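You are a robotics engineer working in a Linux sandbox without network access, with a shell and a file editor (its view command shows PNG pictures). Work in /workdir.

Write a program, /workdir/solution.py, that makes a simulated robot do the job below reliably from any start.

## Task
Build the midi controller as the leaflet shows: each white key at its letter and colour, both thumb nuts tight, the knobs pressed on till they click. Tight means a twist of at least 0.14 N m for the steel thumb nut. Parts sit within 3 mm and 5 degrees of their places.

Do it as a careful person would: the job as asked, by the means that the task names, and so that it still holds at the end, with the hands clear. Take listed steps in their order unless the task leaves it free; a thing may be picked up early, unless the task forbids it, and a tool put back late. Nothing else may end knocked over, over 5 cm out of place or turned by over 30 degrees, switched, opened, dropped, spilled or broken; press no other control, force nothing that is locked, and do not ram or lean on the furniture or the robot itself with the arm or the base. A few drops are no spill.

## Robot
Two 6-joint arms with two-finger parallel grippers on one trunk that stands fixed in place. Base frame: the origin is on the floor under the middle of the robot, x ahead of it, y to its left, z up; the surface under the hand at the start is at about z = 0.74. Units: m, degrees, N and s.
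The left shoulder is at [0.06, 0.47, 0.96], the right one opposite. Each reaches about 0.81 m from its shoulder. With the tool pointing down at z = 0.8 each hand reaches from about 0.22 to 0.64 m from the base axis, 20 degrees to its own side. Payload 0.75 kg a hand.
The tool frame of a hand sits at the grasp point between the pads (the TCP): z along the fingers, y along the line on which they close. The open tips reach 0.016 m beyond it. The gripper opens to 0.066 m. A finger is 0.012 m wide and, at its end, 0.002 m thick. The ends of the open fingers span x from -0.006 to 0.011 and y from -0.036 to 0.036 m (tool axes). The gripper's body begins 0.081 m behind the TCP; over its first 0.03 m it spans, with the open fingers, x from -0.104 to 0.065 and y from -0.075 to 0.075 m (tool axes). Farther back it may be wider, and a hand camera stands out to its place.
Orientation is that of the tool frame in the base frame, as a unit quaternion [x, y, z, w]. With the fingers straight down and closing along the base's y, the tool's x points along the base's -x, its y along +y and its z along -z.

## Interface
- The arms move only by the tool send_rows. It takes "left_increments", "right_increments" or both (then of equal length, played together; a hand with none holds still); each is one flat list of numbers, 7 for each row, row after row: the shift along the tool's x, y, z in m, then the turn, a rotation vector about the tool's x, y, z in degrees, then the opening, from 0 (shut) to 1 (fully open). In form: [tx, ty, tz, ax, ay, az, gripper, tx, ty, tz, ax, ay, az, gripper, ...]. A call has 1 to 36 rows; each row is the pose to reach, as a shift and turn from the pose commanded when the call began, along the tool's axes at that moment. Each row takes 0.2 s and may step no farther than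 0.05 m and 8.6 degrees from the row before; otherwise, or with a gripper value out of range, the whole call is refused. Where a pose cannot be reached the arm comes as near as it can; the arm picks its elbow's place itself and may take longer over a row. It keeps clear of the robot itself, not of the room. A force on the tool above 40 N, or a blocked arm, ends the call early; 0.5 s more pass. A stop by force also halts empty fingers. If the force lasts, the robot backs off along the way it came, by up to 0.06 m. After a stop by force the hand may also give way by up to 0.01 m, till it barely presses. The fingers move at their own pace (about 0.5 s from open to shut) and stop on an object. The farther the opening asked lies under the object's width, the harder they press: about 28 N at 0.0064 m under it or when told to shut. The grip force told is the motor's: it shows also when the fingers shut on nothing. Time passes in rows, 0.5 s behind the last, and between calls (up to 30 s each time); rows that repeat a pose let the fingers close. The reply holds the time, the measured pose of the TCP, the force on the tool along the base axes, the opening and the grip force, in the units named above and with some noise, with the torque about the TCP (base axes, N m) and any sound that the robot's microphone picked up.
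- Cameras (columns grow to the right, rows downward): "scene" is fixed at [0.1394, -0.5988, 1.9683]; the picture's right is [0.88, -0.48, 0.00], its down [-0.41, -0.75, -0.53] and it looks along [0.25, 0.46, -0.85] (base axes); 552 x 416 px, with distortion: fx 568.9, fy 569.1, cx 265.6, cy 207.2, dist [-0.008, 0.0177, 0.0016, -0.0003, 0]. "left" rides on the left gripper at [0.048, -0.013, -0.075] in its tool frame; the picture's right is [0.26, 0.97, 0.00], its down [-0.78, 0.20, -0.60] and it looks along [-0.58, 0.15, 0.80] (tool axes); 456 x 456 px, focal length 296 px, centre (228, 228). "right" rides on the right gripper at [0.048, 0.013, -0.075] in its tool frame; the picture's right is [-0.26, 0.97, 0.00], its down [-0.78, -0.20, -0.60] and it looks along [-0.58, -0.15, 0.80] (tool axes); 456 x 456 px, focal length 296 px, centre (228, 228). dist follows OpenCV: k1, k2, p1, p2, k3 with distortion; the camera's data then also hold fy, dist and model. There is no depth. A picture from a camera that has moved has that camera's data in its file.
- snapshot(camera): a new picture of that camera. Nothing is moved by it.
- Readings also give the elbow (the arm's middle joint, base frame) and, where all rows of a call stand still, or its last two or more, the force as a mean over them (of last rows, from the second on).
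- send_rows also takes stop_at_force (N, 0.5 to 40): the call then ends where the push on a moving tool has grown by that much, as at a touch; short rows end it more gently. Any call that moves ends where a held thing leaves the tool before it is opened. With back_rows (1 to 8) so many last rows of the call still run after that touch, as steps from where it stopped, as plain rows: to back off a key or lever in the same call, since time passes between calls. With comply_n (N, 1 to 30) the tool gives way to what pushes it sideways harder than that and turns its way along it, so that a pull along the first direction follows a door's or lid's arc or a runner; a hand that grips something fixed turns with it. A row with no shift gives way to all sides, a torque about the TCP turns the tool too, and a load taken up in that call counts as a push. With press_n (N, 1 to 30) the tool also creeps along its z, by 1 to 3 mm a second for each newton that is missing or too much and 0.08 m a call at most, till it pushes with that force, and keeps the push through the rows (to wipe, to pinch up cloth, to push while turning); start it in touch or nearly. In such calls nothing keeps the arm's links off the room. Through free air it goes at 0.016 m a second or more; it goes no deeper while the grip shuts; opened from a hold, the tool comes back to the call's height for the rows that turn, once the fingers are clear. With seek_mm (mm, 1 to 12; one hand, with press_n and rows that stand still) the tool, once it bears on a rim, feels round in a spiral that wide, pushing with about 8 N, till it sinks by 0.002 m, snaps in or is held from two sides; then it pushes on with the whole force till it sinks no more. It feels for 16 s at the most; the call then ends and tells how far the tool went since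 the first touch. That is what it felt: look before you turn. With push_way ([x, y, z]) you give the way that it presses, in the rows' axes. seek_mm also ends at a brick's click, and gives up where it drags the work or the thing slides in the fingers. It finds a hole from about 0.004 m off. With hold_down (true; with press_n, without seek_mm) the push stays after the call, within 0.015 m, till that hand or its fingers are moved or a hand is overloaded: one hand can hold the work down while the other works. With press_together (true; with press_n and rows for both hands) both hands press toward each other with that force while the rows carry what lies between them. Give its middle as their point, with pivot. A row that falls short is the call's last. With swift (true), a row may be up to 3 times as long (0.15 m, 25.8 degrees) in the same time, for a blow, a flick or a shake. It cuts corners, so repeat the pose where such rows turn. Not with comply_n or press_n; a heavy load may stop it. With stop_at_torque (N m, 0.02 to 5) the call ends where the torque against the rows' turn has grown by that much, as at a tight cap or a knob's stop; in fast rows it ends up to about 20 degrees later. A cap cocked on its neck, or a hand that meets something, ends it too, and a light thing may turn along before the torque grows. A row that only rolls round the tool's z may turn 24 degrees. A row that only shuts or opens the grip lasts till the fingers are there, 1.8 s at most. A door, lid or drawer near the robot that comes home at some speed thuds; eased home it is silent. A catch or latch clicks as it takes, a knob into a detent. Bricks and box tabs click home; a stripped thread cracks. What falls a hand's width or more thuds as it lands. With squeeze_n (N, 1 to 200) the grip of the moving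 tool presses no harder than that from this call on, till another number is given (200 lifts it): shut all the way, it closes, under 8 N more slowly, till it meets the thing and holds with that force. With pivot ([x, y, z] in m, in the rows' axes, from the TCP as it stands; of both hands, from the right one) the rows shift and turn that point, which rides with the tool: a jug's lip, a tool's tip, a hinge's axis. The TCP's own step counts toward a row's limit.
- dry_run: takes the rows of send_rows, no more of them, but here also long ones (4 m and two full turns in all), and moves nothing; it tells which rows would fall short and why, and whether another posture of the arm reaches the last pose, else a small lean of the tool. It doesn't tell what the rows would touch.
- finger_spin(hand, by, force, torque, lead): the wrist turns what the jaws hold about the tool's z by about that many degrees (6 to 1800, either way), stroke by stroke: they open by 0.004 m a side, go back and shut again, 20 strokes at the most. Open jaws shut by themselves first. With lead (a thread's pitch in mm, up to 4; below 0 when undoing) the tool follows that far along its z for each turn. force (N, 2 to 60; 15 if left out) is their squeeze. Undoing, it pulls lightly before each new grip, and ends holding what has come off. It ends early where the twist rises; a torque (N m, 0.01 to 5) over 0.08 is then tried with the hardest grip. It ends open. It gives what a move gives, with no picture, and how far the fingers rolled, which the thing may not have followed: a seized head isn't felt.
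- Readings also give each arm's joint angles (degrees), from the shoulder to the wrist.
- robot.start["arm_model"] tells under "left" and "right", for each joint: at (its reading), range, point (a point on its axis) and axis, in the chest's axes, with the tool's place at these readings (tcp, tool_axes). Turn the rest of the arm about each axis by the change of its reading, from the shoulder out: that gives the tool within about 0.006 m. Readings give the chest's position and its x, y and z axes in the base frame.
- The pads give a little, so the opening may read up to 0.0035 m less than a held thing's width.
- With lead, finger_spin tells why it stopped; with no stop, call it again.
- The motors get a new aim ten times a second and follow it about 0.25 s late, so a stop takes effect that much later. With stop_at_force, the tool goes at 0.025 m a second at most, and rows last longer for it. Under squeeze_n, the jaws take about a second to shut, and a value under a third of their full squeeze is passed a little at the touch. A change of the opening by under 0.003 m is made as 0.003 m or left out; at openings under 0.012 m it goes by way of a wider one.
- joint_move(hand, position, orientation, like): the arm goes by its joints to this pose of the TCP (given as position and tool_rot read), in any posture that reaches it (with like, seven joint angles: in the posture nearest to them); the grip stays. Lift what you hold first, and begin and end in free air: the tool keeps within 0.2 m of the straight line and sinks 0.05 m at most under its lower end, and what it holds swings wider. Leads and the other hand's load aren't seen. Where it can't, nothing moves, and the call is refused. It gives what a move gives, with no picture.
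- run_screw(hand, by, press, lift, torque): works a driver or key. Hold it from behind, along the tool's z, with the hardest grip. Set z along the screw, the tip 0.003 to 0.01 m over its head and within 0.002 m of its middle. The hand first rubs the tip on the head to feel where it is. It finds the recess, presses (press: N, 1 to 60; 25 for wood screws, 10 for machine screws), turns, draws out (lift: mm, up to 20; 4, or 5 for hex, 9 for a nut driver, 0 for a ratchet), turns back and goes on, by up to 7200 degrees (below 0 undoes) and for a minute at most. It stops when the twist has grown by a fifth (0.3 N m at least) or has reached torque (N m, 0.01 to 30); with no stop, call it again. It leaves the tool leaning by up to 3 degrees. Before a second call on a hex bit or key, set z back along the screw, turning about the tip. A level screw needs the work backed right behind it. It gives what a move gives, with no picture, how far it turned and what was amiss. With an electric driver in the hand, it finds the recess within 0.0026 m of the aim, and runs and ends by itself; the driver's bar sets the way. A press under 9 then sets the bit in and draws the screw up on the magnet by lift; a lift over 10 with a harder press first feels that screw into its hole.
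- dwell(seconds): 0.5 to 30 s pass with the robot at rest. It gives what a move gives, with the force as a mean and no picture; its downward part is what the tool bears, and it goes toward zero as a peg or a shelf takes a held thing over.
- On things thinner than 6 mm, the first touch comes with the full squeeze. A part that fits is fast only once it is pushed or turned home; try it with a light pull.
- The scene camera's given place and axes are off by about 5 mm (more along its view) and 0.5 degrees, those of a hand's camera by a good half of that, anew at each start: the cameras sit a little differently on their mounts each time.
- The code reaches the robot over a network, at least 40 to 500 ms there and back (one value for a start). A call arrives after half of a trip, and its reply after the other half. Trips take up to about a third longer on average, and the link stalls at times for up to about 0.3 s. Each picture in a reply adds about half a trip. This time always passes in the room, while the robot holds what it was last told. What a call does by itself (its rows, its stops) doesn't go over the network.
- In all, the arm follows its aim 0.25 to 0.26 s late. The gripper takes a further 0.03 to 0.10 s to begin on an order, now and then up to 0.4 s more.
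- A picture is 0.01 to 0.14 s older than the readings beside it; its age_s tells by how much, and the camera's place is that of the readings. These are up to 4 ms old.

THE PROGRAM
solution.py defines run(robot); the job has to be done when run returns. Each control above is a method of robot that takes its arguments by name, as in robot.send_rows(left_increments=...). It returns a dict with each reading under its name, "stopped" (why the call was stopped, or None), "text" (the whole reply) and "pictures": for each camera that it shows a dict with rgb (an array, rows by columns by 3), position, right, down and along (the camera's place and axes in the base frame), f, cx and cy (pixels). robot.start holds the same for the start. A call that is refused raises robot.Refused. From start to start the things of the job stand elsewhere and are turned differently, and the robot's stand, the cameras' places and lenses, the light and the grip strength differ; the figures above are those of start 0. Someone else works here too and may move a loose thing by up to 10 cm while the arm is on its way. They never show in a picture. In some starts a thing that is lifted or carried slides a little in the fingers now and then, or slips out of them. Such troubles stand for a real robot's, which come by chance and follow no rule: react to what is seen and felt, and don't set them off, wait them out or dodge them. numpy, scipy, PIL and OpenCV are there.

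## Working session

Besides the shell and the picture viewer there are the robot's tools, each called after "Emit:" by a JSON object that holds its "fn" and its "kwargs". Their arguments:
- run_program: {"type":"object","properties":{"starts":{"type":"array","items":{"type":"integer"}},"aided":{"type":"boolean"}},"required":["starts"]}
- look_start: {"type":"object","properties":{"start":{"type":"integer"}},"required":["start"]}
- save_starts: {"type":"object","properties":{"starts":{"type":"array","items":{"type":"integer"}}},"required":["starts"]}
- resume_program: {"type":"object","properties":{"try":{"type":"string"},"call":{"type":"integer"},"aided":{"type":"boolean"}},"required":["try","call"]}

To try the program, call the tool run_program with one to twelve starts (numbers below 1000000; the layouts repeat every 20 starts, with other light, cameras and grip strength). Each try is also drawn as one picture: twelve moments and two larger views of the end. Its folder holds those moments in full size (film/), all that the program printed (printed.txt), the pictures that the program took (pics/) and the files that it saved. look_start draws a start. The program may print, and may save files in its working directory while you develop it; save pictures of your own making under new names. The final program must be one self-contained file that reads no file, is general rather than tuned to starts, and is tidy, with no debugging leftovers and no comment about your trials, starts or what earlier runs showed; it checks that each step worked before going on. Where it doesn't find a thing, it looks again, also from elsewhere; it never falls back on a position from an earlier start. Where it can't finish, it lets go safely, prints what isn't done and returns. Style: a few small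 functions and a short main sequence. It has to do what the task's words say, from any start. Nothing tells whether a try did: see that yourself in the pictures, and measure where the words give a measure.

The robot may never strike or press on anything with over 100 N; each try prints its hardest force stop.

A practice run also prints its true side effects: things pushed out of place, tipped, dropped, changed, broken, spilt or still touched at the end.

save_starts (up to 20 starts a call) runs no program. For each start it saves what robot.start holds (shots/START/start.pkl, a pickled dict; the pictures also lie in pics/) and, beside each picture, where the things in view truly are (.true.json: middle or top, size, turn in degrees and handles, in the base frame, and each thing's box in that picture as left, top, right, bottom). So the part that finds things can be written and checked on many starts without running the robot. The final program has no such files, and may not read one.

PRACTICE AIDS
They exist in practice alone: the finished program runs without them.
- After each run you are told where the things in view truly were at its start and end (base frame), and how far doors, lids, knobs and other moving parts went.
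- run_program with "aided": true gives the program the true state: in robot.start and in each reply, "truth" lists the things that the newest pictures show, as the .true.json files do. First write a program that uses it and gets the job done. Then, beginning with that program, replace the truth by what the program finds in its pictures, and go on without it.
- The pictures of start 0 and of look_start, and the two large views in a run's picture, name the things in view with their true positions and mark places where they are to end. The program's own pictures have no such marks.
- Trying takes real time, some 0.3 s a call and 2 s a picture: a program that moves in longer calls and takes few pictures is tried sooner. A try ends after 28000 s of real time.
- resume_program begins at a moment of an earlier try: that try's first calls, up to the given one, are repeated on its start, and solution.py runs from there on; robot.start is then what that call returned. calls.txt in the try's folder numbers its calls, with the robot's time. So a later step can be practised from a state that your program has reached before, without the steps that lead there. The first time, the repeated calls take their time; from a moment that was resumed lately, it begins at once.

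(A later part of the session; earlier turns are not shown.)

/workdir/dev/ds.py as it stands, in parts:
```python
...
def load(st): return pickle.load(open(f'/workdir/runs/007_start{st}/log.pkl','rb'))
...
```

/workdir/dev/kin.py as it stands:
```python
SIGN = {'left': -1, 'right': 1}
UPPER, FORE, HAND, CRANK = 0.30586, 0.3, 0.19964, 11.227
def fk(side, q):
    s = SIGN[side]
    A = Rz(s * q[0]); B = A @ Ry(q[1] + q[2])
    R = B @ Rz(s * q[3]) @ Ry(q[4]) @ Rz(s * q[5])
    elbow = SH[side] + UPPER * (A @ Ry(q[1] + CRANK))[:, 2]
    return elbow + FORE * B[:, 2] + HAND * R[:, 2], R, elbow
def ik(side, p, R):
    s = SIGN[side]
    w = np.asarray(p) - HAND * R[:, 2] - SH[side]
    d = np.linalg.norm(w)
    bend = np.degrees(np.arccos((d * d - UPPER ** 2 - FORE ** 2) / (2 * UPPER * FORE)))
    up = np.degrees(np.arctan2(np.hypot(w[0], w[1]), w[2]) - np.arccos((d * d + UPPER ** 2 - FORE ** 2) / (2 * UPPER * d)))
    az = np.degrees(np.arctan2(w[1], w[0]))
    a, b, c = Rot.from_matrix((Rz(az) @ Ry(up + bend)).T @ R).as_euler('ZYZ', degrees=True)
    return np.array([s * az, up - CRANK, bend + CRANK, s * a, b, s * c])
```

```bash
cd /workdir && cat dev/ds.py dev/mont.py && cat dev/a4.py | head -120
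```

```text
import pickle,cv2,numpy as np,sys
def load(st): return pickle.load(open(f'/workdir/runs/007_start{st}/log.pkl','rb'))
def tile(ims,cols,out='/workdir/v/a.png',labels=None):
    ims=[np.ascontiguousarray(i) for i in ims]
    H=max(i.shape[0] for i in ims);W=max(i.shape[1] for i in ims)
    ims=[cv2.copyMakeBorder(i,0,H-i.shape[0],0,W-i.shape[1],0) for i in ims]
    if labels is not None:
        for i,l in zip(ims,labels): cv2.putText(i,str(l),(3,14),0,0.5,(255,255,0),1)
    while len(ims)%cols: ims.append(np.zeros_like(ims[0]))
    cv2.imwrite(out,np.vstack([np.hstack(ims[i:i+cols]) for i in range(0,len(ims),cols)])[:,:,::-1])
def gam(im,g=0.7): return (255*(im/255.)**g).astype(np.uint8)
if __name__=='__main__':
    L=load(sys.argv[1]); idx=eval(sys.argv[2]); sc=float(sys.argv[4])
    tile([cv2.resize(gam(L[i]['pic']['rgb']),None,fx=sc,fy=sc,interpolation=cv2.INTER_AREA if sc<1 else cv2.INTER_CUBIC) for i in idx],int(sys.argv[3]),labels=idx)
import sys,cv2,numpy as np
# usage: mont.py out cols scale rot files...
out,cols,sc,rot=sys.argv[1],int(sys.argv[2]),float(sys.argv[3]),int(sys.argv[4])
ims=[]
for f in sys.argv[5:]:
    im=cv2.imread(f)
    if rot: im=np.ascontiguousarray(im[::-1,::-1])
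    im=cv2.resize(im,None,fx=sc,fy=sc,interpolation=cv2.INTER_CUBIC if sc>1 else cv2.INTER_AREA)
    cv2.putText(im,f.split('/')[-1][:-4],(3,14),0,0.5,(0,255,255),1)
    ims.append(im)
H=max(i.shape[0] for i in ims);W=max(i.shape[1] for i in ims)
ims=[cv2.copyMakeBorder(i,0,H-i.shape[0],0,W-i.shape[1],0) for i in ims]
while len(ims)%cols: ims.append(np.zeros_like(ims[0]))
cv2.imwrite(out,np.vstack([np.hstack(ims[i:i+cols]) for i in range(0,len(ims),cols)]))
from ds import *
from scipy.optimize import least_squares
from scipy.spatial.transform import Rotation as Rot
L=load(13)
P=dict(ck_in=95,ck_out=118,ck_f=-85,ck_r=85,ck_z=38,lab_x=-78,lab_z=15,wp_x=-55,wp_z=20,bp_x=0,bp_z=20,hp_x=60,hp_z=35,st_x=60,st_y=106,st_z=58,bf_f=-5,bf_r=5,bf_z=14,wf_f=-60,wf_r=-50,wf_z=14,g_f=52,g_r=68,g_z=14)
for i in range(5): P[f'b{i}']=[70,47,0,-23,-47][i]
for i in range(13): P[f'h{i}']=87-14*i
W=lambda k:f'{(3.5-k)*23.5}'
O=[]
def add(im,off,items):
    for e,uv in items: O.append((im,e,(np.array(uv)-off)/2.))
lab=lambda k:f'lab_x,{W(k)},lab_z'; wp=lambda k:f'wp_x,{W(k)},wp_z'; bp=lambda k:f'bp_x,b{k},bp_z'; hp=lambda k:f'hp_x,h{k},hp_z'
add(0,(0,0),[('ck_r,ck_out,ck_z',(40,172)),('ck_r,ck_in,ck_z',(126,165)),('ck_f,ck_out,ck_z',(207,686)),('ck_f,ck_in,ck_z',(271,667)),('ck_r,-ck_in,ck_z',(686,101)),('ck_r,-ck_out,ck_z',(735,98)),('bf_r,-ck_in,bf_z',(667,290)),('bf_f,-ck_in,bf_z',(668,316)),
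 ('st_x,st_y,st_z',(85,238)),('st_x,-st_y,st_z',(760,148)),('st_x,st_y,ck_z',(106,250)),('st_x,-st_y,ck_z',(718,163)),('g_f,ck_in,g_z',(165,268)),('g_f,-ck_in,g_z',(657,193)),('g_r,ck_in,g_z',(151,214)),('g_r,-ck_in,g_z',(657,151))]
 +list(zip(map(lab,range(7)),[(302,615),(362,597),(418,579),(473,563),(524,547),(573,532),(620,517)]))
 +list(zip(map(bp,range(5)),[(268,386),(348,370),(457,347),(520,333),(585,321)]))
 +list(zip(map(wp,range(1,7)),[(348,541),(409,524),(466,507),(520,491),(571,477),(620,464)]))
 +list(zip(map(hp,range(13)),[(175,228),(224,219),(271,212),(317,205),(361,198),(402,192),(442,187),(478,184),(512,180),(547,175),(583,171),(617,167),(658,161)])))
add(1,(912,0),[('bf_r,ck_in,bf_z',(1055,95)),('bf_f,ck_in,bf_z',(1053,137)),('bf_r,-ck_in,bf_z',(1711,191)),('bf_f,-ck_in,bf_z',(1709,227)),('wf_r,-ck_in,wf_z',(1686,390)),('wf_f,-ck_in,wf_z',(1684,427)),('g_f,-ck_in,g_z',(1731,57))]
 +list(zip(map(bp,range(5)),[(1138,115),(1254,132),(1410,156),(1504,170),(1594,183)]))
 +list(zip(map(wp,[1,2,3,4,5,7]),[(1188,372),(1278,379),(1363,385),(1444,391),(1521,397),(1665,407)]))
 +list(zip(map(lab,range(1,6)),[(1188,468),(1272,471),(1353,475),(1430,478),(1503,481)])))
add(7,(0,912),list(zip(map(lab,range(8)),[(630,946),(520,993),(427,1037),(348,1073),(279,1105),(218,1133),(165,1158),(118,1179)]))
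 +list(zip(map(wp,range(6)),[(657,1070),(560,1106),(476,1137),(403,1163),(339,1186),(282,1206)]))
 +list(zip(map(bp,range(5)),[(666,1224),(581,1244),(475,1270),(414,1286),(360,1299)]))
 +[('st_x,st_y,ck_z',(795,1304)),('st_x,st_y,st_z',(803,1356)),('st_x,-st_y,ck_z',(326,1383)),('st_x,-st_y,st_z',(322,1419)),(hp(0),(732,1316)),(hp(1),(693,1321)),(hp(12),(371,1377))])
add(13,(912,912),list(zip(map(lab,[2,1,0]),[(1626,950),(1667,1047),(1704,1141)]))+list(zip(map(wp,[3,2,1,0]),[(1463,921),(1511,1023),(1554,1115),(1594,1199)]))
 +list(zip(map(bp,range(4)),[(1387,1265),(1339,1184),(1259,1053),(1200,957)]))+[('ck_f,ck_out,ck_z',(1796,1283)),('ck_f,ck_in,ck_z',(1758,1201)),('ck_r,ck_in,ck_z',(1258,1405)),('st_x,st_y,ck_z',(1315,1415)),('st_x,st_y,st_z',(1288,1448)),('wf_f,ck_in,wf_z',(1634,1222)),('wf_r,ck_in,wf_z',(1592,1241))]
 +list(zip(map(hp,range(4)),[(1280,1373),(1255,1339),(1229,1305),(1204,1270)])))
ims=[0,1,7,13]; K=list(P); x0=np.r_[[P[k] for k in K],np.zeros(24)].astype(float)
org=np.array([525,-60,749.])
def cams(x):
    C={}
    for n,i in enumerate(ims):
        p=L[i]['pic']; d=x[len(K)+6*n:][:6]
        C[i]=(p['position']*1000-org+d[:3],Rot.from_rotvec(d[3:],degrees=True).as_matrix()@np.array([p['right'],p['down'],p['along']]).T)
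    return C
def res(x):
    V=dict(zip(K,x)); C=cams(x); r=[]
    for i,e,uv in O:
        X=(np.array(eval(e,{},V))-C[i][0])@C[i][1]; r+=list(228+295.9*X[:2]/X[2]-uv)
    return np.r_[r,V['hp_x']-60,V['ck_z']-38]
o=least_squares(res,x0,loss='soft_l1',f_scale=0.7)
print({k:round(float(v),1) for k,v in zip(K,o.x)}); print(o.x[len(K):].reshape(-1,6).round(1)); print(o.fun.std(),np.abs(o.fun).max())
```

View /workdir/start0/pics/000_scene.png

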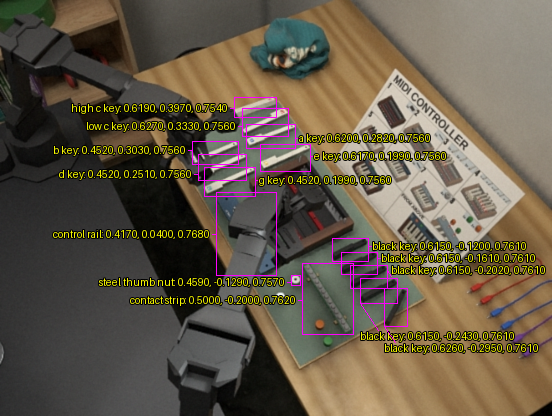

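```bash
cd /workdir && python3 dev/ds.py 13 "range(16,34)" 6 0.55 && ls pics | head; ls v
```

```text
a.png
b.png
c.png
left0.png
sc0.png
sc12.png
sc18.png
sc6.png
scene0.png
```

View /workdir/v/a.png

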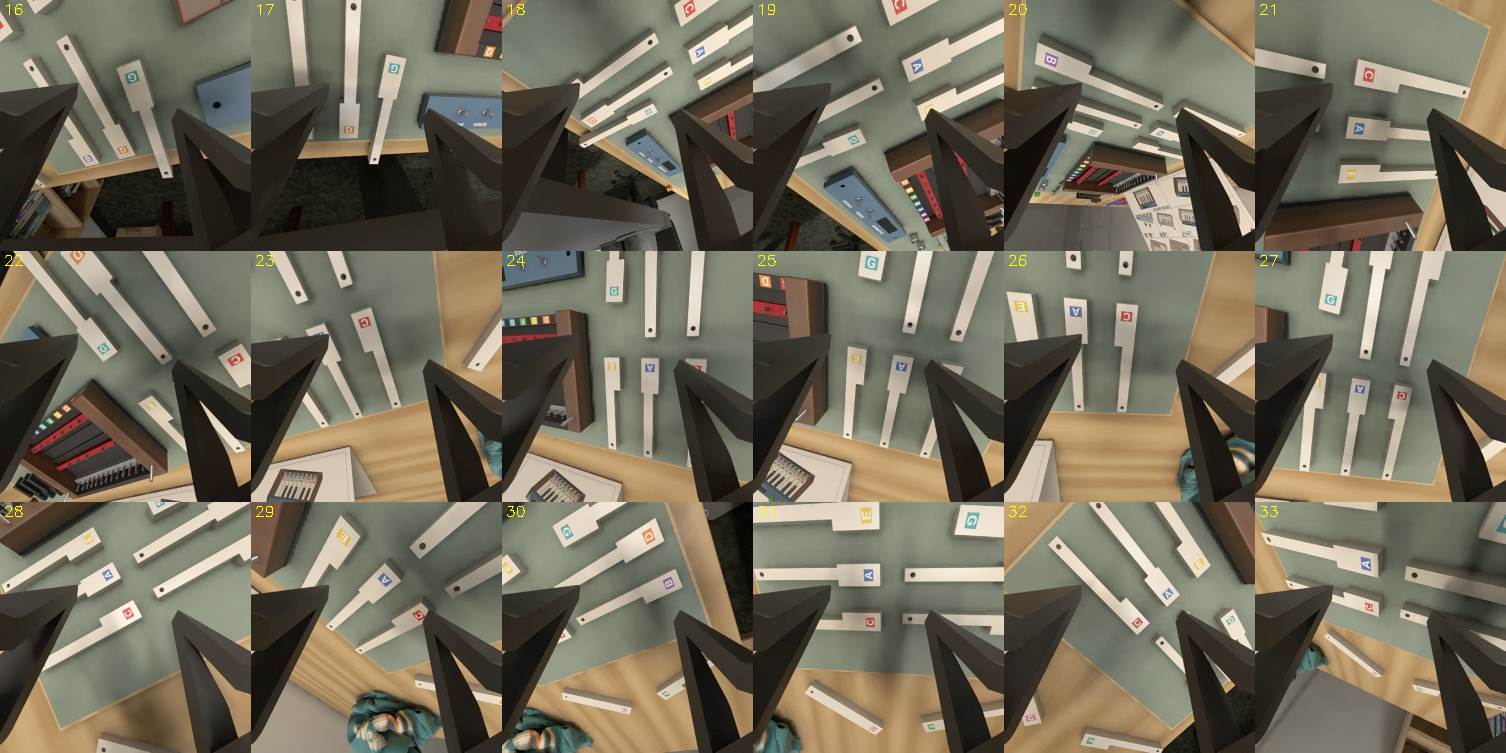

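```bash
cd /workdir && python3 dev/ds.py 13 "range(68,98)" 6 0.6
```

```text
(no output)
```

View /workdir/v/a.png

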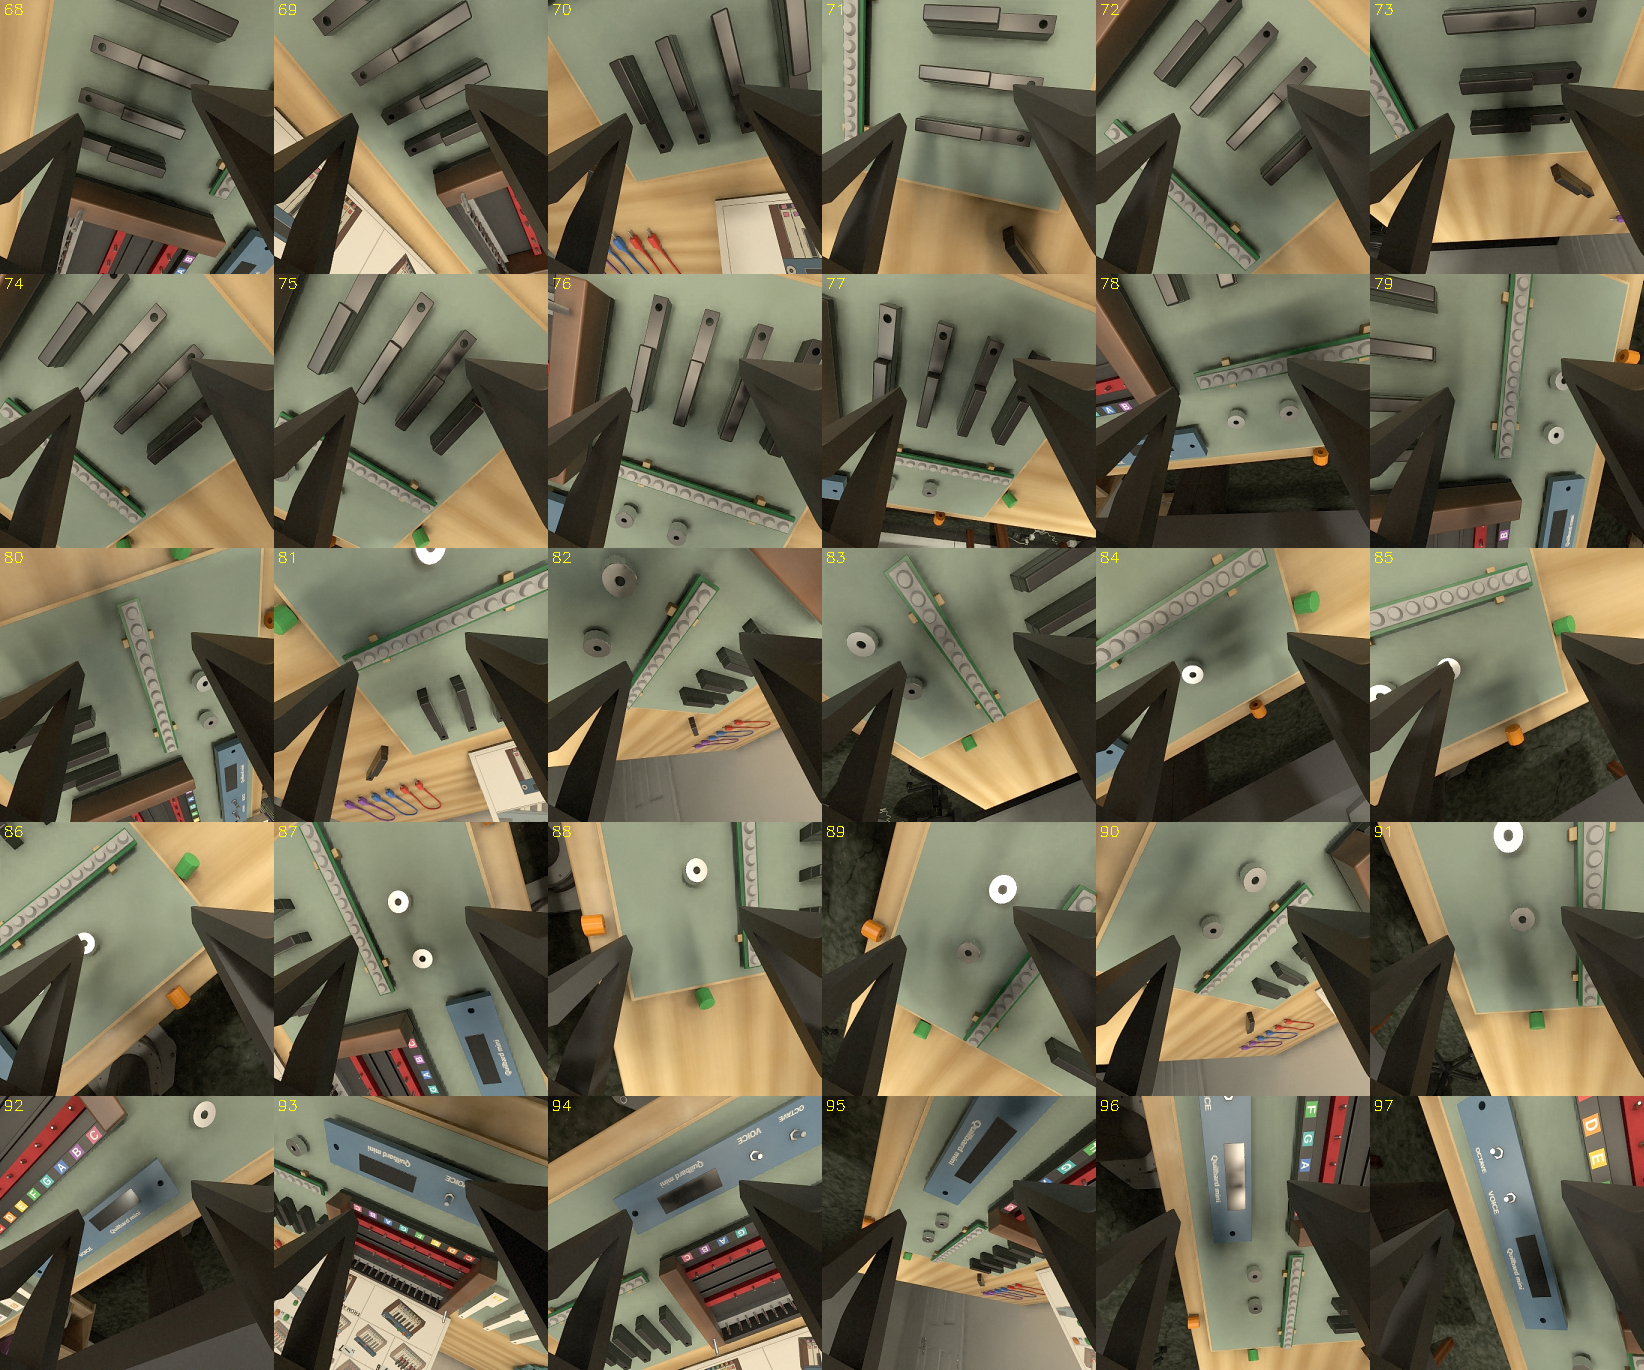

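```bash
cd /workdir && ls shots/0 shots/0/pics; python3 - <<'E'
import json,glob
f=sorted(glob.glob('shots/0/pics/*.true.json'))
print(json.dumps(json.load(open(f[0])))[:900])
for s in range(20):
    T={}
    for f in sorted(glob.glob(f'shots/{s}/pics/*.true.json')):
        d=json.load(open(f)); d=d['things'] if isinstance(d,dict) and 'things' in d else d
        for t in d:
            k=t.get('name'); p=t.get('middle') or t.get('top')
            T[(k,tuple(p))]=t
    st=[p for (k,p) in T if 'strip' in k]
    print(s,st)
E
```

```text
shots/0:
pics
start.pkl

shots/0/pics:
000_left.json
000_left.png
000_left.true.json
000_right.json
000_right.png
000_right.true.json
000_scene.json
000_scene.png
000_scene.true.json
{"time_s": 0.0, "things": [{"name": "contact strip", "centre": [0.5, -0.2, 0.762], "size": [0.188, 0.02, 0.009], "yaw": -90.0, "tilt": 0, "foot_top_z": [0.757, 0.766]}, {"name": "low c key", "centre": [0.627, 0.333, 0.756], "size": [0.022, 0.14, 0.015], "yaw": 92.0, "tilt": 0, "foot_top_z": [0.749, 0.764], "box": [293, 258, 326, 317]}, {"name": "black key", "centre": [0.615, -0.12, 0.761], "size": [0.012, 0.094, 0.025], "yaw": -90.0, "tilt": 0, "foot_top_z": [0.749, 0.774]}, {"name": "d key", "centre": [0.452, 0.251, 0.756], "size": [0.022, 0.14, 0.015], "yaw": -90.0, "tilt": 0, "foot_top_z": [0.749, 0.764], "box": [286, 133, 350, 237]}, {"name": "black key", "centre": [0.615, -0.161, 0.761], "size": [0.012, 0.094, 0.025], "yaw": -90.0, "tilt": 0, "foot_top_z": [0.749, 0.774]}, {"name": "e key", "centre": [0.617, 0.199, 0.756], "size": [0.022, 0.14, 0.015], "yaw": -90.0, "tilt": 0, "footTraceback (most recent call last):
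  File "<stdin>", line 10, in <module>
TypeError: 'NoneType' object is not iterable
```

```bash
cd /workdir && python3 dev/ds.py 13 "range(98,104)" 3 1
```

```text
(no output)
```

View /workdir/v/a.png

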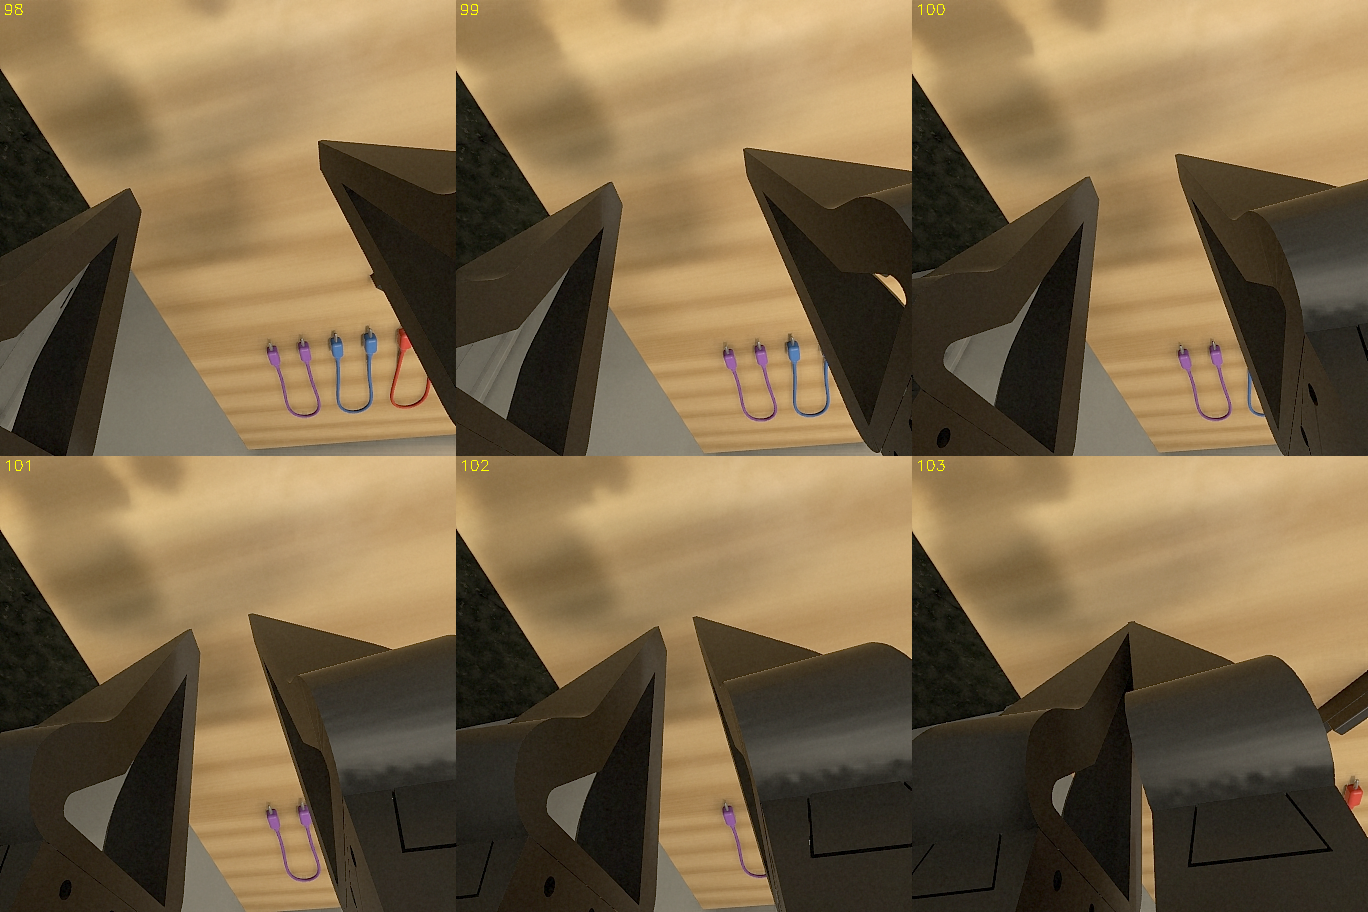

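```bash
cd /workdir && python3 - <<'E'
import json,glob
for s in range(20):
    T={}
    for f in sorted(glob.glob(f'shots/{s}/pics/*.true.json')):
        for t in json.load(open(f))['things']: T[(t['name'],tuple(t['centre']))]=t
    st=[p for (k,p) in T if 'strip' in k][0]
    dx,dy=st[0]-0.5,st[1]+0.2
    odd=[]
    for (k,p),t in T.items():
        x,y=p[0]-dx,p[1]-dy
        if t['tilt']>3 or abs(y)>0.37 or 'nut' in k or 'knob' in k or ('rail' in k and (abs(x-.417)>.004 or abs(y-.04)>.004)):
            odd.append(f"{k.split()[0 if 'key' in k or 'knob' in k else -1]}({x*1000:.0f},{y*1000:.0f},y{t['yaw']:.0f}"+(f",T{t['tilt']:.0f}" if t['tilt'] else '')+')')
    print(s,f'{dx*1000:.0f},{dy*1000:.0f}',' '.join(odd))
E
```

```text
0 0,0 f(404,462,y149) high(619,397,y82,T21) nut(459,-129,y-44)
1 -50,0 f(440,469,y-53) black(483,-400,y167) high(643,417,y50,T7) nut(427,-112,y138)
2 -100,-150 f(388,404,y-175,T6) black(629,-334,y-177,T7) high(584,424,y9,T5) nut(350,-101,y-94,T90)
3 -50,-100 f(423,448,y132) high(682,441,y78) nut(449,-120,y28)
4 0,-50 f(519,412,y-171,T6) black(660,-383,y-97) high(640,410,y156,T6) nut(425,-123,y-90)
5 -100,0 f(447,429,y151,T5) black(594,-422,y37) high(614,441,y165,T4) nut(425,-123,y-90)
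6 0,-50 f(398,414,y13,T6) black(437,-382,y-109) rail(443,8,y88,T15) nut(406,-158,y68)
7 -50,-100 f(442,408,y-118,T5) black(655,-378,y71) high(653,407,y35,T6) rail(369,41,y-91) nut(425,-123,y-90)
8 -50,-100 f(471,410,y138,T7) black(686,-386,y-73) rail(360,56,y89,T20) nut(344,-143,y94,T90)
9 -100,-50 f(486,424,y-165,T5) black(499,-405,y-8) high(661,422,y145,T5) nut(405,-127,y169)
10 0,0 f(450,419,y-49,T6) high(607,387,y-99) nut(425,-123,y-90)
11 -50,0 f(473,396,y-47,T8) black(692,-372,y-56) high(613,427,y-136,T5) nut(450,-134,y-172)
12 0,0 f(408,384,y54) high(603,429,y-24,T5) nut(371,-137,y-173)
13 -50,-100 f(416,459,y112) black(695,-374,y-136) high(609,464,y-127) nut(444,-133,y-78)
14 -50,0 f(544,496,y-96) black(659,-374,y-157) high(644,381,y122) nut(398,-119,y92)
15 -100,-100 f(467,376,y-117) black(597,-400,y4) nut(459,-123,y41)
16 -100,-50 f(490,491,y-88) black(693,-394,y167) high(598,397,y-30,T7) nut(383,-125,y75)
17 -100,-100 f(481,459,y105) black(741,-383,y-142) high(660,452,y-139) nut(411,-178,y176)
18 -50,-100 f(451,456,y-110) black(613,-331,y91,T90) high(613,432,y163,T5) nut(425,-123,y-90)
19 -100,-100 f(482,389,y136,T9) black(704,-373,y-54) high(633,403,y-61,T9) nut(377,-168,y-3)
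```

```bash
cd /workdir && python3 dev/ds.py 13 "[0,1,7,13]" 2 1.8
```

```text
(no output)
```

View /workdir/v/a.png

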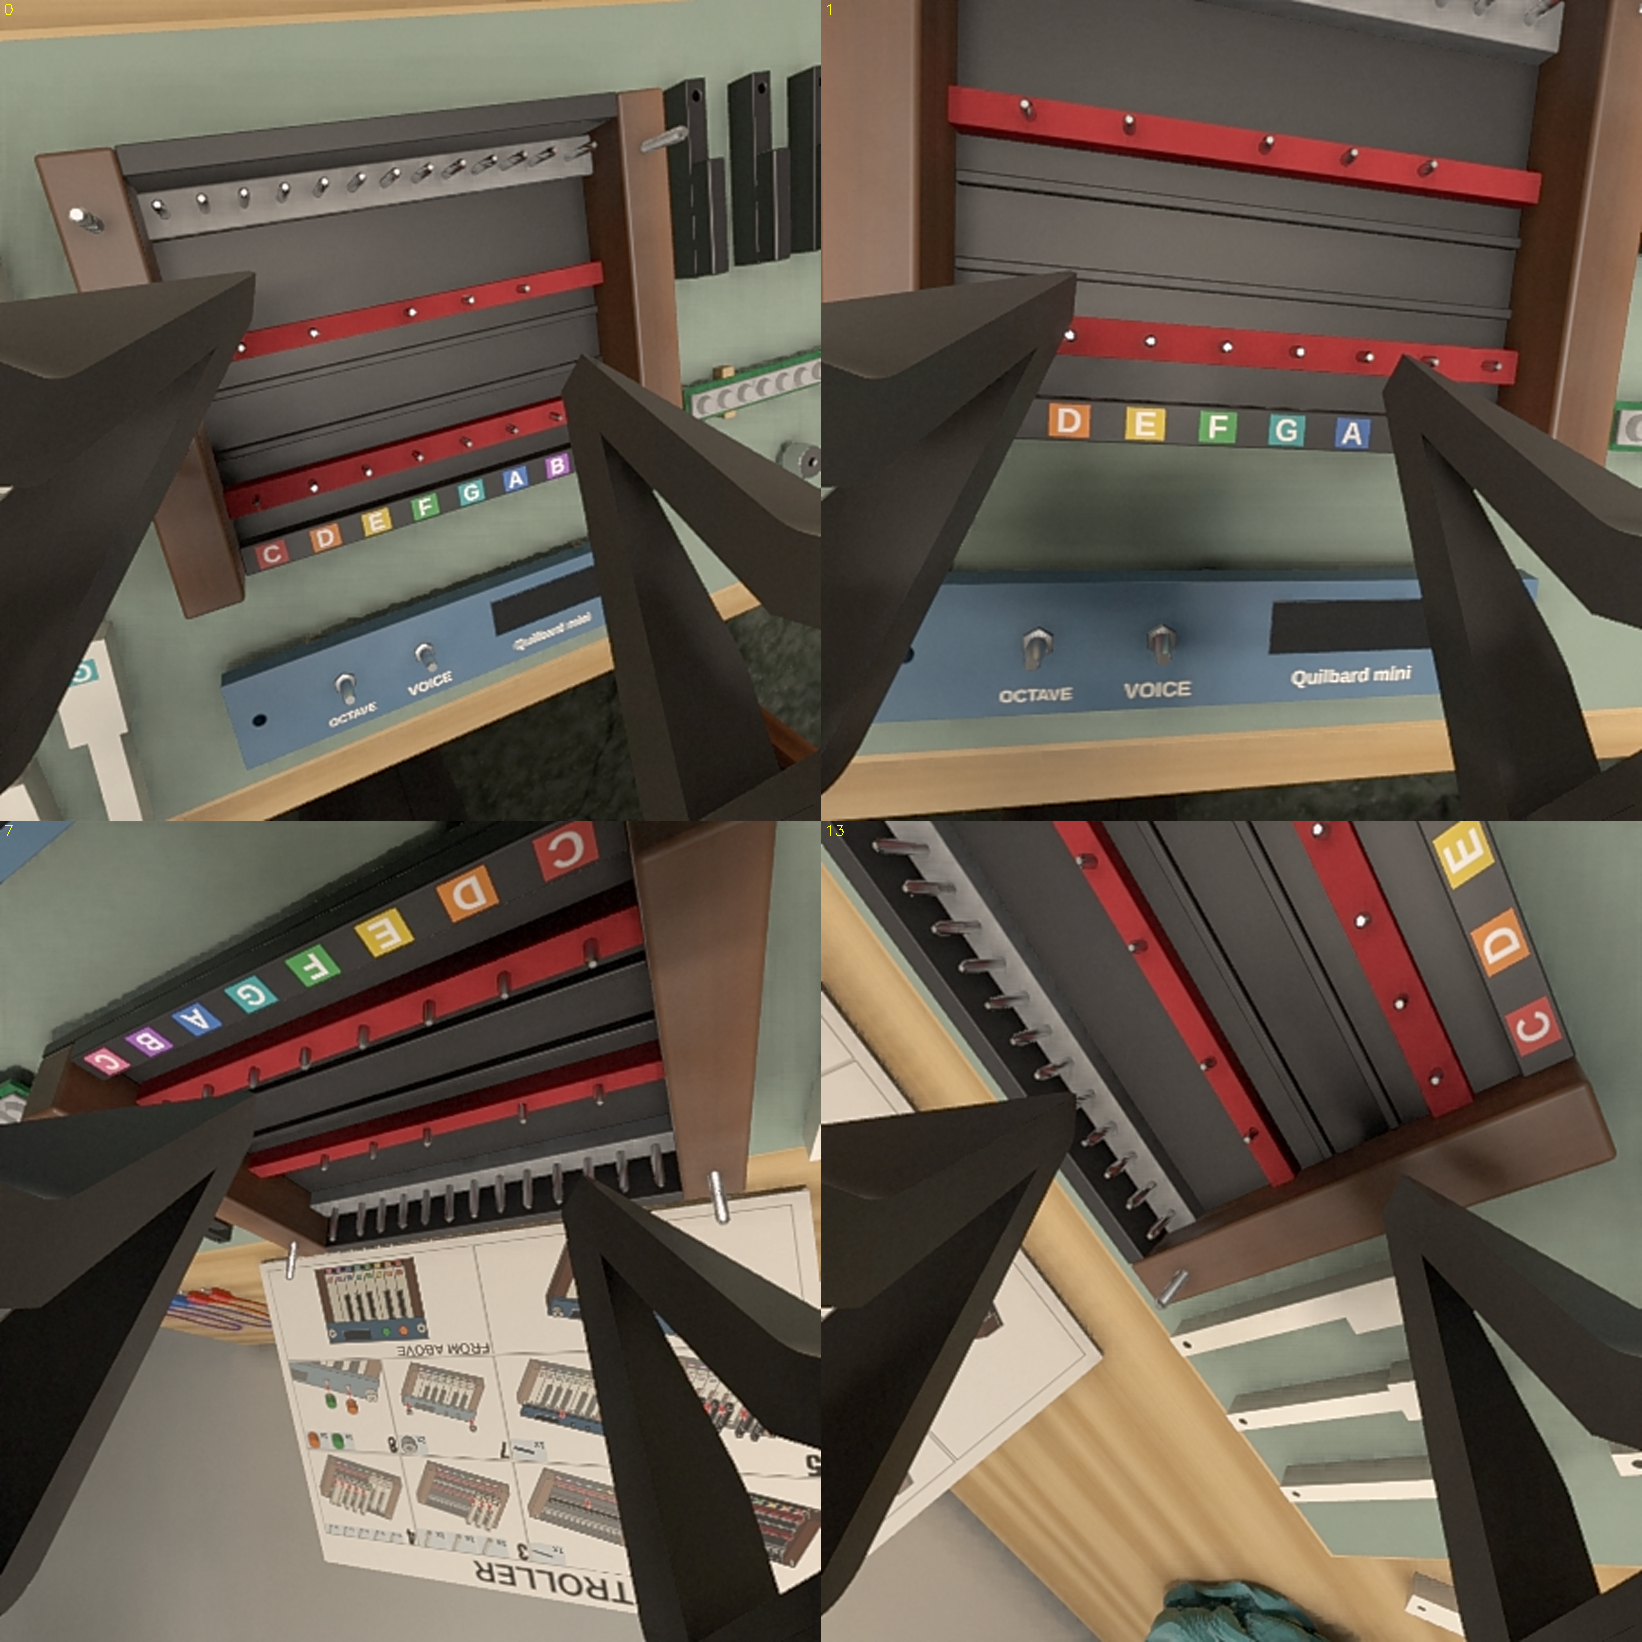

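```bash
cd /workdir && cat > dev/a5.py <<'E'
from ds import *
from scipy.optimize import least_squares
from scipy.spatial.transform import Rotation as Rot
L=load(13)
W=[L[i]['read']['right_gripper_width']*1000 for i in range(98,104)];print(W)
p=L[98]['pic'];r=L[98]['read']
R=Rot.from_quat(r['right_tool_rot']).as_matrix();C=R.T@np.array([p['right'],p['down'],p['along']]).T;c=R.T@(np.array(p['position'])-r['right_position'])*1000
print(C.T.round(4),c.round(1))
for st in (13,15,9):
  LL=load(st)
  for side in('left','right'):
    Cs=[];cs=[]
    for e in LL:
        if e['side']==side:
            p=e['pic'];r=e['read'];R=Rot.from_quat(r[side+'_tool_rot']).as_matrix();Cs.append(R.T@np.array([p['right'],p['down'],p['along']]).T);cs.append(R.T@(np.array(p['position'])-r[side+'_position'])*1000)
    print(st,side,np.mean(cs,0).round(2),np.std(cs,0).round(2),Rot.from_matrix(Cs).mean().as_rotvec(degrees=True).round(2))
cv=lambda u,v:(u/2,v/2+100)
O={'A':[(0,-1,cv(259,177)),(0,1,cv(638,82)),(1,-1,cv(312,164)),(1,1,cv(576,98)),(2,-1,cv(354,154)),(2,1,cv(528,110)),(4,-1,cv(405,141)),(4,1,cv(475,122))],
'B':[(0,-1,cv(282,222)),(0,1,cv(640,137)),(1,-1,cv(333,210)),(1,1,cv(582,148)),(2,-1,cv(374,198)),(2,1,cv(537,163)),(4,-1,cv(421,190))],
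'holetop':[(0,-1,(118,236)),(0,1,(344,184)),(1,-1,(148,227)),(1,1,(306,192)),(2,-1,(171,223)),(2,1,(280,199)),(3,-1,(186,219)),(4,-1,(200,216))],
'holebot':[(1,1,(413,424)),(2,-1,(142,453)),(2,1,(371,430)),(3,-1,(166,449)),(3,1,(338,432)),(4,-1,(189,447))],
'cylin':[(2,1,(336,211)),(3,1,(301,220)),(4,1,(269,226)),(5,1,(213,238))],
'cylout':[(3,1,(450,179)),(4,1,(416,187)),(5,1,(357,200))]}
for k,o in O.items():
    def res(x):
        r=[]
        for i,s,uv in o:
            X=(np.array([x[0],s*(x[1]+W[i]/2)+(x[3] if len(x)>3 else 0),x[2]])-c)@C; r+=list(228+295.9*X[:2]/X[2]-uv)
        return r
    q=least_squares(res,[0,0,0,0][:3+(k[0]!='c')]);print(k,q.x.round(1),np.std(q.fun).round(2))
E
python3 dev/a5.py
```

```text
[66.0, 46.0, 30.0, 20.0, 12.0, 0.0]
[[-0.2564  0.9666  0.002 ]
 [-0.7754 -0.2043 -0.5974]
 [-0.5771 -0.1546  0.8019]] [ 48.   13.8 -75.2]
13 left [ 48.19 -12.83 -74.07] [0.28 0.32 0.2 ] [-31.18 -24.01  72.38]
13 right [ 48.37  12.88 -75.13] [0.83 0.78 0.34] [-25.69 -33.37 100.74]
15 left [ 48.15 -12.79 -74.04] [0.31 0.34 0.29] [-31.15 -24.01  72.53]
15 right [ 48.43  12.82 -75.22] [0.87 0.93 0.39] [-25.68 -33.38 100.89]
9 left [ 48.23 -12.75 -74.22] [0.3  0.33 0.26] [-31.14 -23.97  72.39]
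9 right [ 48.29  12.73 -75.34] [0.67 0.61 0.25] [-25.67 -33.35 100.75]
A [ 7.3  0.2 17.5 -0.1] 0.32
B [-2.4  0.  17.5 -0.3] 0.62
holetop [ 1.6  1.6 -1.7  0.1] 0.74
holebot [-16.5   6.6 -54.4   0.8] 1.73
cylin [ 26.2   6.6 -46.2] 2.98
cylout [ 27.   23.7 -45.7] 1.46
```

```bash
cd /workdir && cat >> dev/a5.py <<'E'
print('----')
def pr(x,i,s):
    X=(np.array([x[0],s*(x[1]+W[i]/2),x[2]])-c)@C; return 228+295.9*X[:2]/X[2]
def line(name,P0,z,obs):
    def res(x):
        r=[]
        for i,s,uv in obs:
            a,b=pr(P0,i,s),pr([x[0],x[1],z],i,s); d=(b-a)/np.linalg.norm(b-a); r.append(d[0]*(uv[1]-a[1])-d[1]*(uv[0]-a[0]))
        return r
    q=least_squares(res,[0,5]);print(name,q.x.round(1),z,np.round(q.fun,1))
line('ridge',[7.3,1,17.5],-45,[(0,1,(455,154)),(1,1,(455,172)),(2,1,(425,188)),(3,1,(392,193)),(0,-1,(0,259)),(1,-1,(0,267)),(3,-1,(30,272)),(4,-1,(40,272))])
line('far',[-2.4,0,17.5],-45,[(0,-1,(95,455)),(2,-1,(163,440)),(3,-1,(181,440)),(4,-1,(203,440)),(0,1,(455,420)),(1,1,(420,445)),(2,1,(372,445))])
import pickle
for s in range(4):
    S=pickle.load(open(f'shots/{s}/start.pkl','rb'))
    for side in('left','right'):
        p=S['pictures'][side];R=Rot.from_quat(S[side+'_tool_rot']).as_matrix()
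        print(side,(R.T@(np.array(p['position'])-S[side+'_position'])*1000).round(2),Rot.from_matrix(R.T@np.array([p['right'],p['down'],p['along']]).T).as_euler('ZXZ',degrees=True).round(2))
E
python3 dev/a5.py | sed -n '/----/,$p'
```

```text
----
ridge [20.6 27.6] -45 [ 2.6  0.5  1.1 -1.  -1.9  2.   0.4  1.7]
far [-30.3   8.8] -45 [ 1.4 -0.2  0.5 -6.1  0.2 -5.   1.5]
left [ 48.69 -12.65 -74.01] [-104.85   36.63 -179.8 ]
right [ 47.64  11.67 -75.34] [ -75.19   36.55 -179.9 ]
left [ 47.77 -13.1  -74.56] [-104.84   36.76 -179.96]
right [ 49.1   13.63 -75.22] [ -75.17   36.76 -179.91]
left [ 47.91 -13.24 -74.54] [-104.89   36.61 -179.94]
right [ 47.98  14.19 -75.36] [ -75.13   36.64 -180.  ]
left [ 48.01 -13.3  -74.11] [-104.91   36.6   179.98]
right [ 48.56  14.08 -75.46] [-75.1   36.68 179.99]
```

```bash
cd /workdir && cat > dev/a6.py <<'E'
from ds import *
exec(open('/workdir/dev/base.py').read());exec(open('/workdir/dev/kin.py').read())
np.set_printoptions(suppress=True,precision=2,linewidth=150)
for st in (13,15,9):
  LL=load(st)
  for side in('left','right'):
    A=[];b=[];b2=[];dr=[]
    for e in LL:
        if e['side']==side:
            p=e['pic'];r=e['read'];R=Rot.from_quat(r[side+'_tool_rot']).as_matrix();q=np.delete(r[side+'_joint angles'],2);P,Q,_=fk(side,q)
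            A.append(np.c_[R,np.eye(3)]);b.append((np.array(p['position'])-r[side+'_position'])*1000);b2.append((np.array(p['position'])-P)*1000)
            dr.append(Rot.from_matrix(Q.T@np.array([p['right'],p['down'],p['along']]).T).as_euler('ZXZ',degrees=True)%360)
    A=np.vstack(A)
    for B in(b,b2):
        B=np.hstack(B);x=np.linalg.lstsq(A,B,rcond=None)[0];print(st,side,x,(A@x-B).reshape(-1,3).std(0))
    print('   ',np.mean(dr,0),np.std(dr,0))
E
python3 dev/a6.py
```

```text
13 left [ 48.21 -12.75 -74.42  -0.02  -0.37  -0.34] [0.13 0.19 0.22]
13 left [ 48.07 -12.74 -74.14  -0.06  -0.36  -0.11] [0.26 0.35 0.41]
    [255.14  36.69 179.94] [0.12 0.08 0.13]
13 right [ 48.21  12.75 -74.58   0.36   1.     0.72] [0.16 0.15 0.26]
13 right [ 48.17  12.74 -74.65   0.39   1.03   0.51] [0.22 0.25 0.43]
    [284.82  36.69 180.01] [0.13 0.08 0.13]
15 left [ 48.2  -12.76 -74.59   0.06  -0.44  -0.53] [0.15 0.16 0.27]
15 left [ 48.05 -12.67 -74.48   0.03  -0.4   -0.47] [0.23 0.29 0.43]
    [255.2   36.7  180.01] [0.1  0.07 0.1 ]
15 right [ 48.27  12.74 -74.8    0.34   1.2    0.56] [0.17 0.19 0.22]
15 right [ 48.14  12.81 -74.65   0.32   1.25   0.66] [0.29 0.29 0.35]
    [284.94  36.68 180.05] [0.11 0.07 0.12]
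9 left [ 48.22 -12.8  -74.6    0.11   0.31  -0.42] [0.18 0.18 0.25]
9 left [ 48.11 -12.73 -74.55   0.15   0.4   -0.44] [0.23 0.29 0.38]
    [255.12  36.68 179.96] [0.06 0.06 0.05]
9 right [ 48.16  12.78 -74.71  -0.72  -0.64   0.55] [0.17 0.14 0.16]
9 right [ 48.1   12.75 -74.59  -0.77  -0.65   0.56] [0.24 0.24 0.38]
    [284.84  36.68 180.  ] [0.08 0.06 0.07]
```

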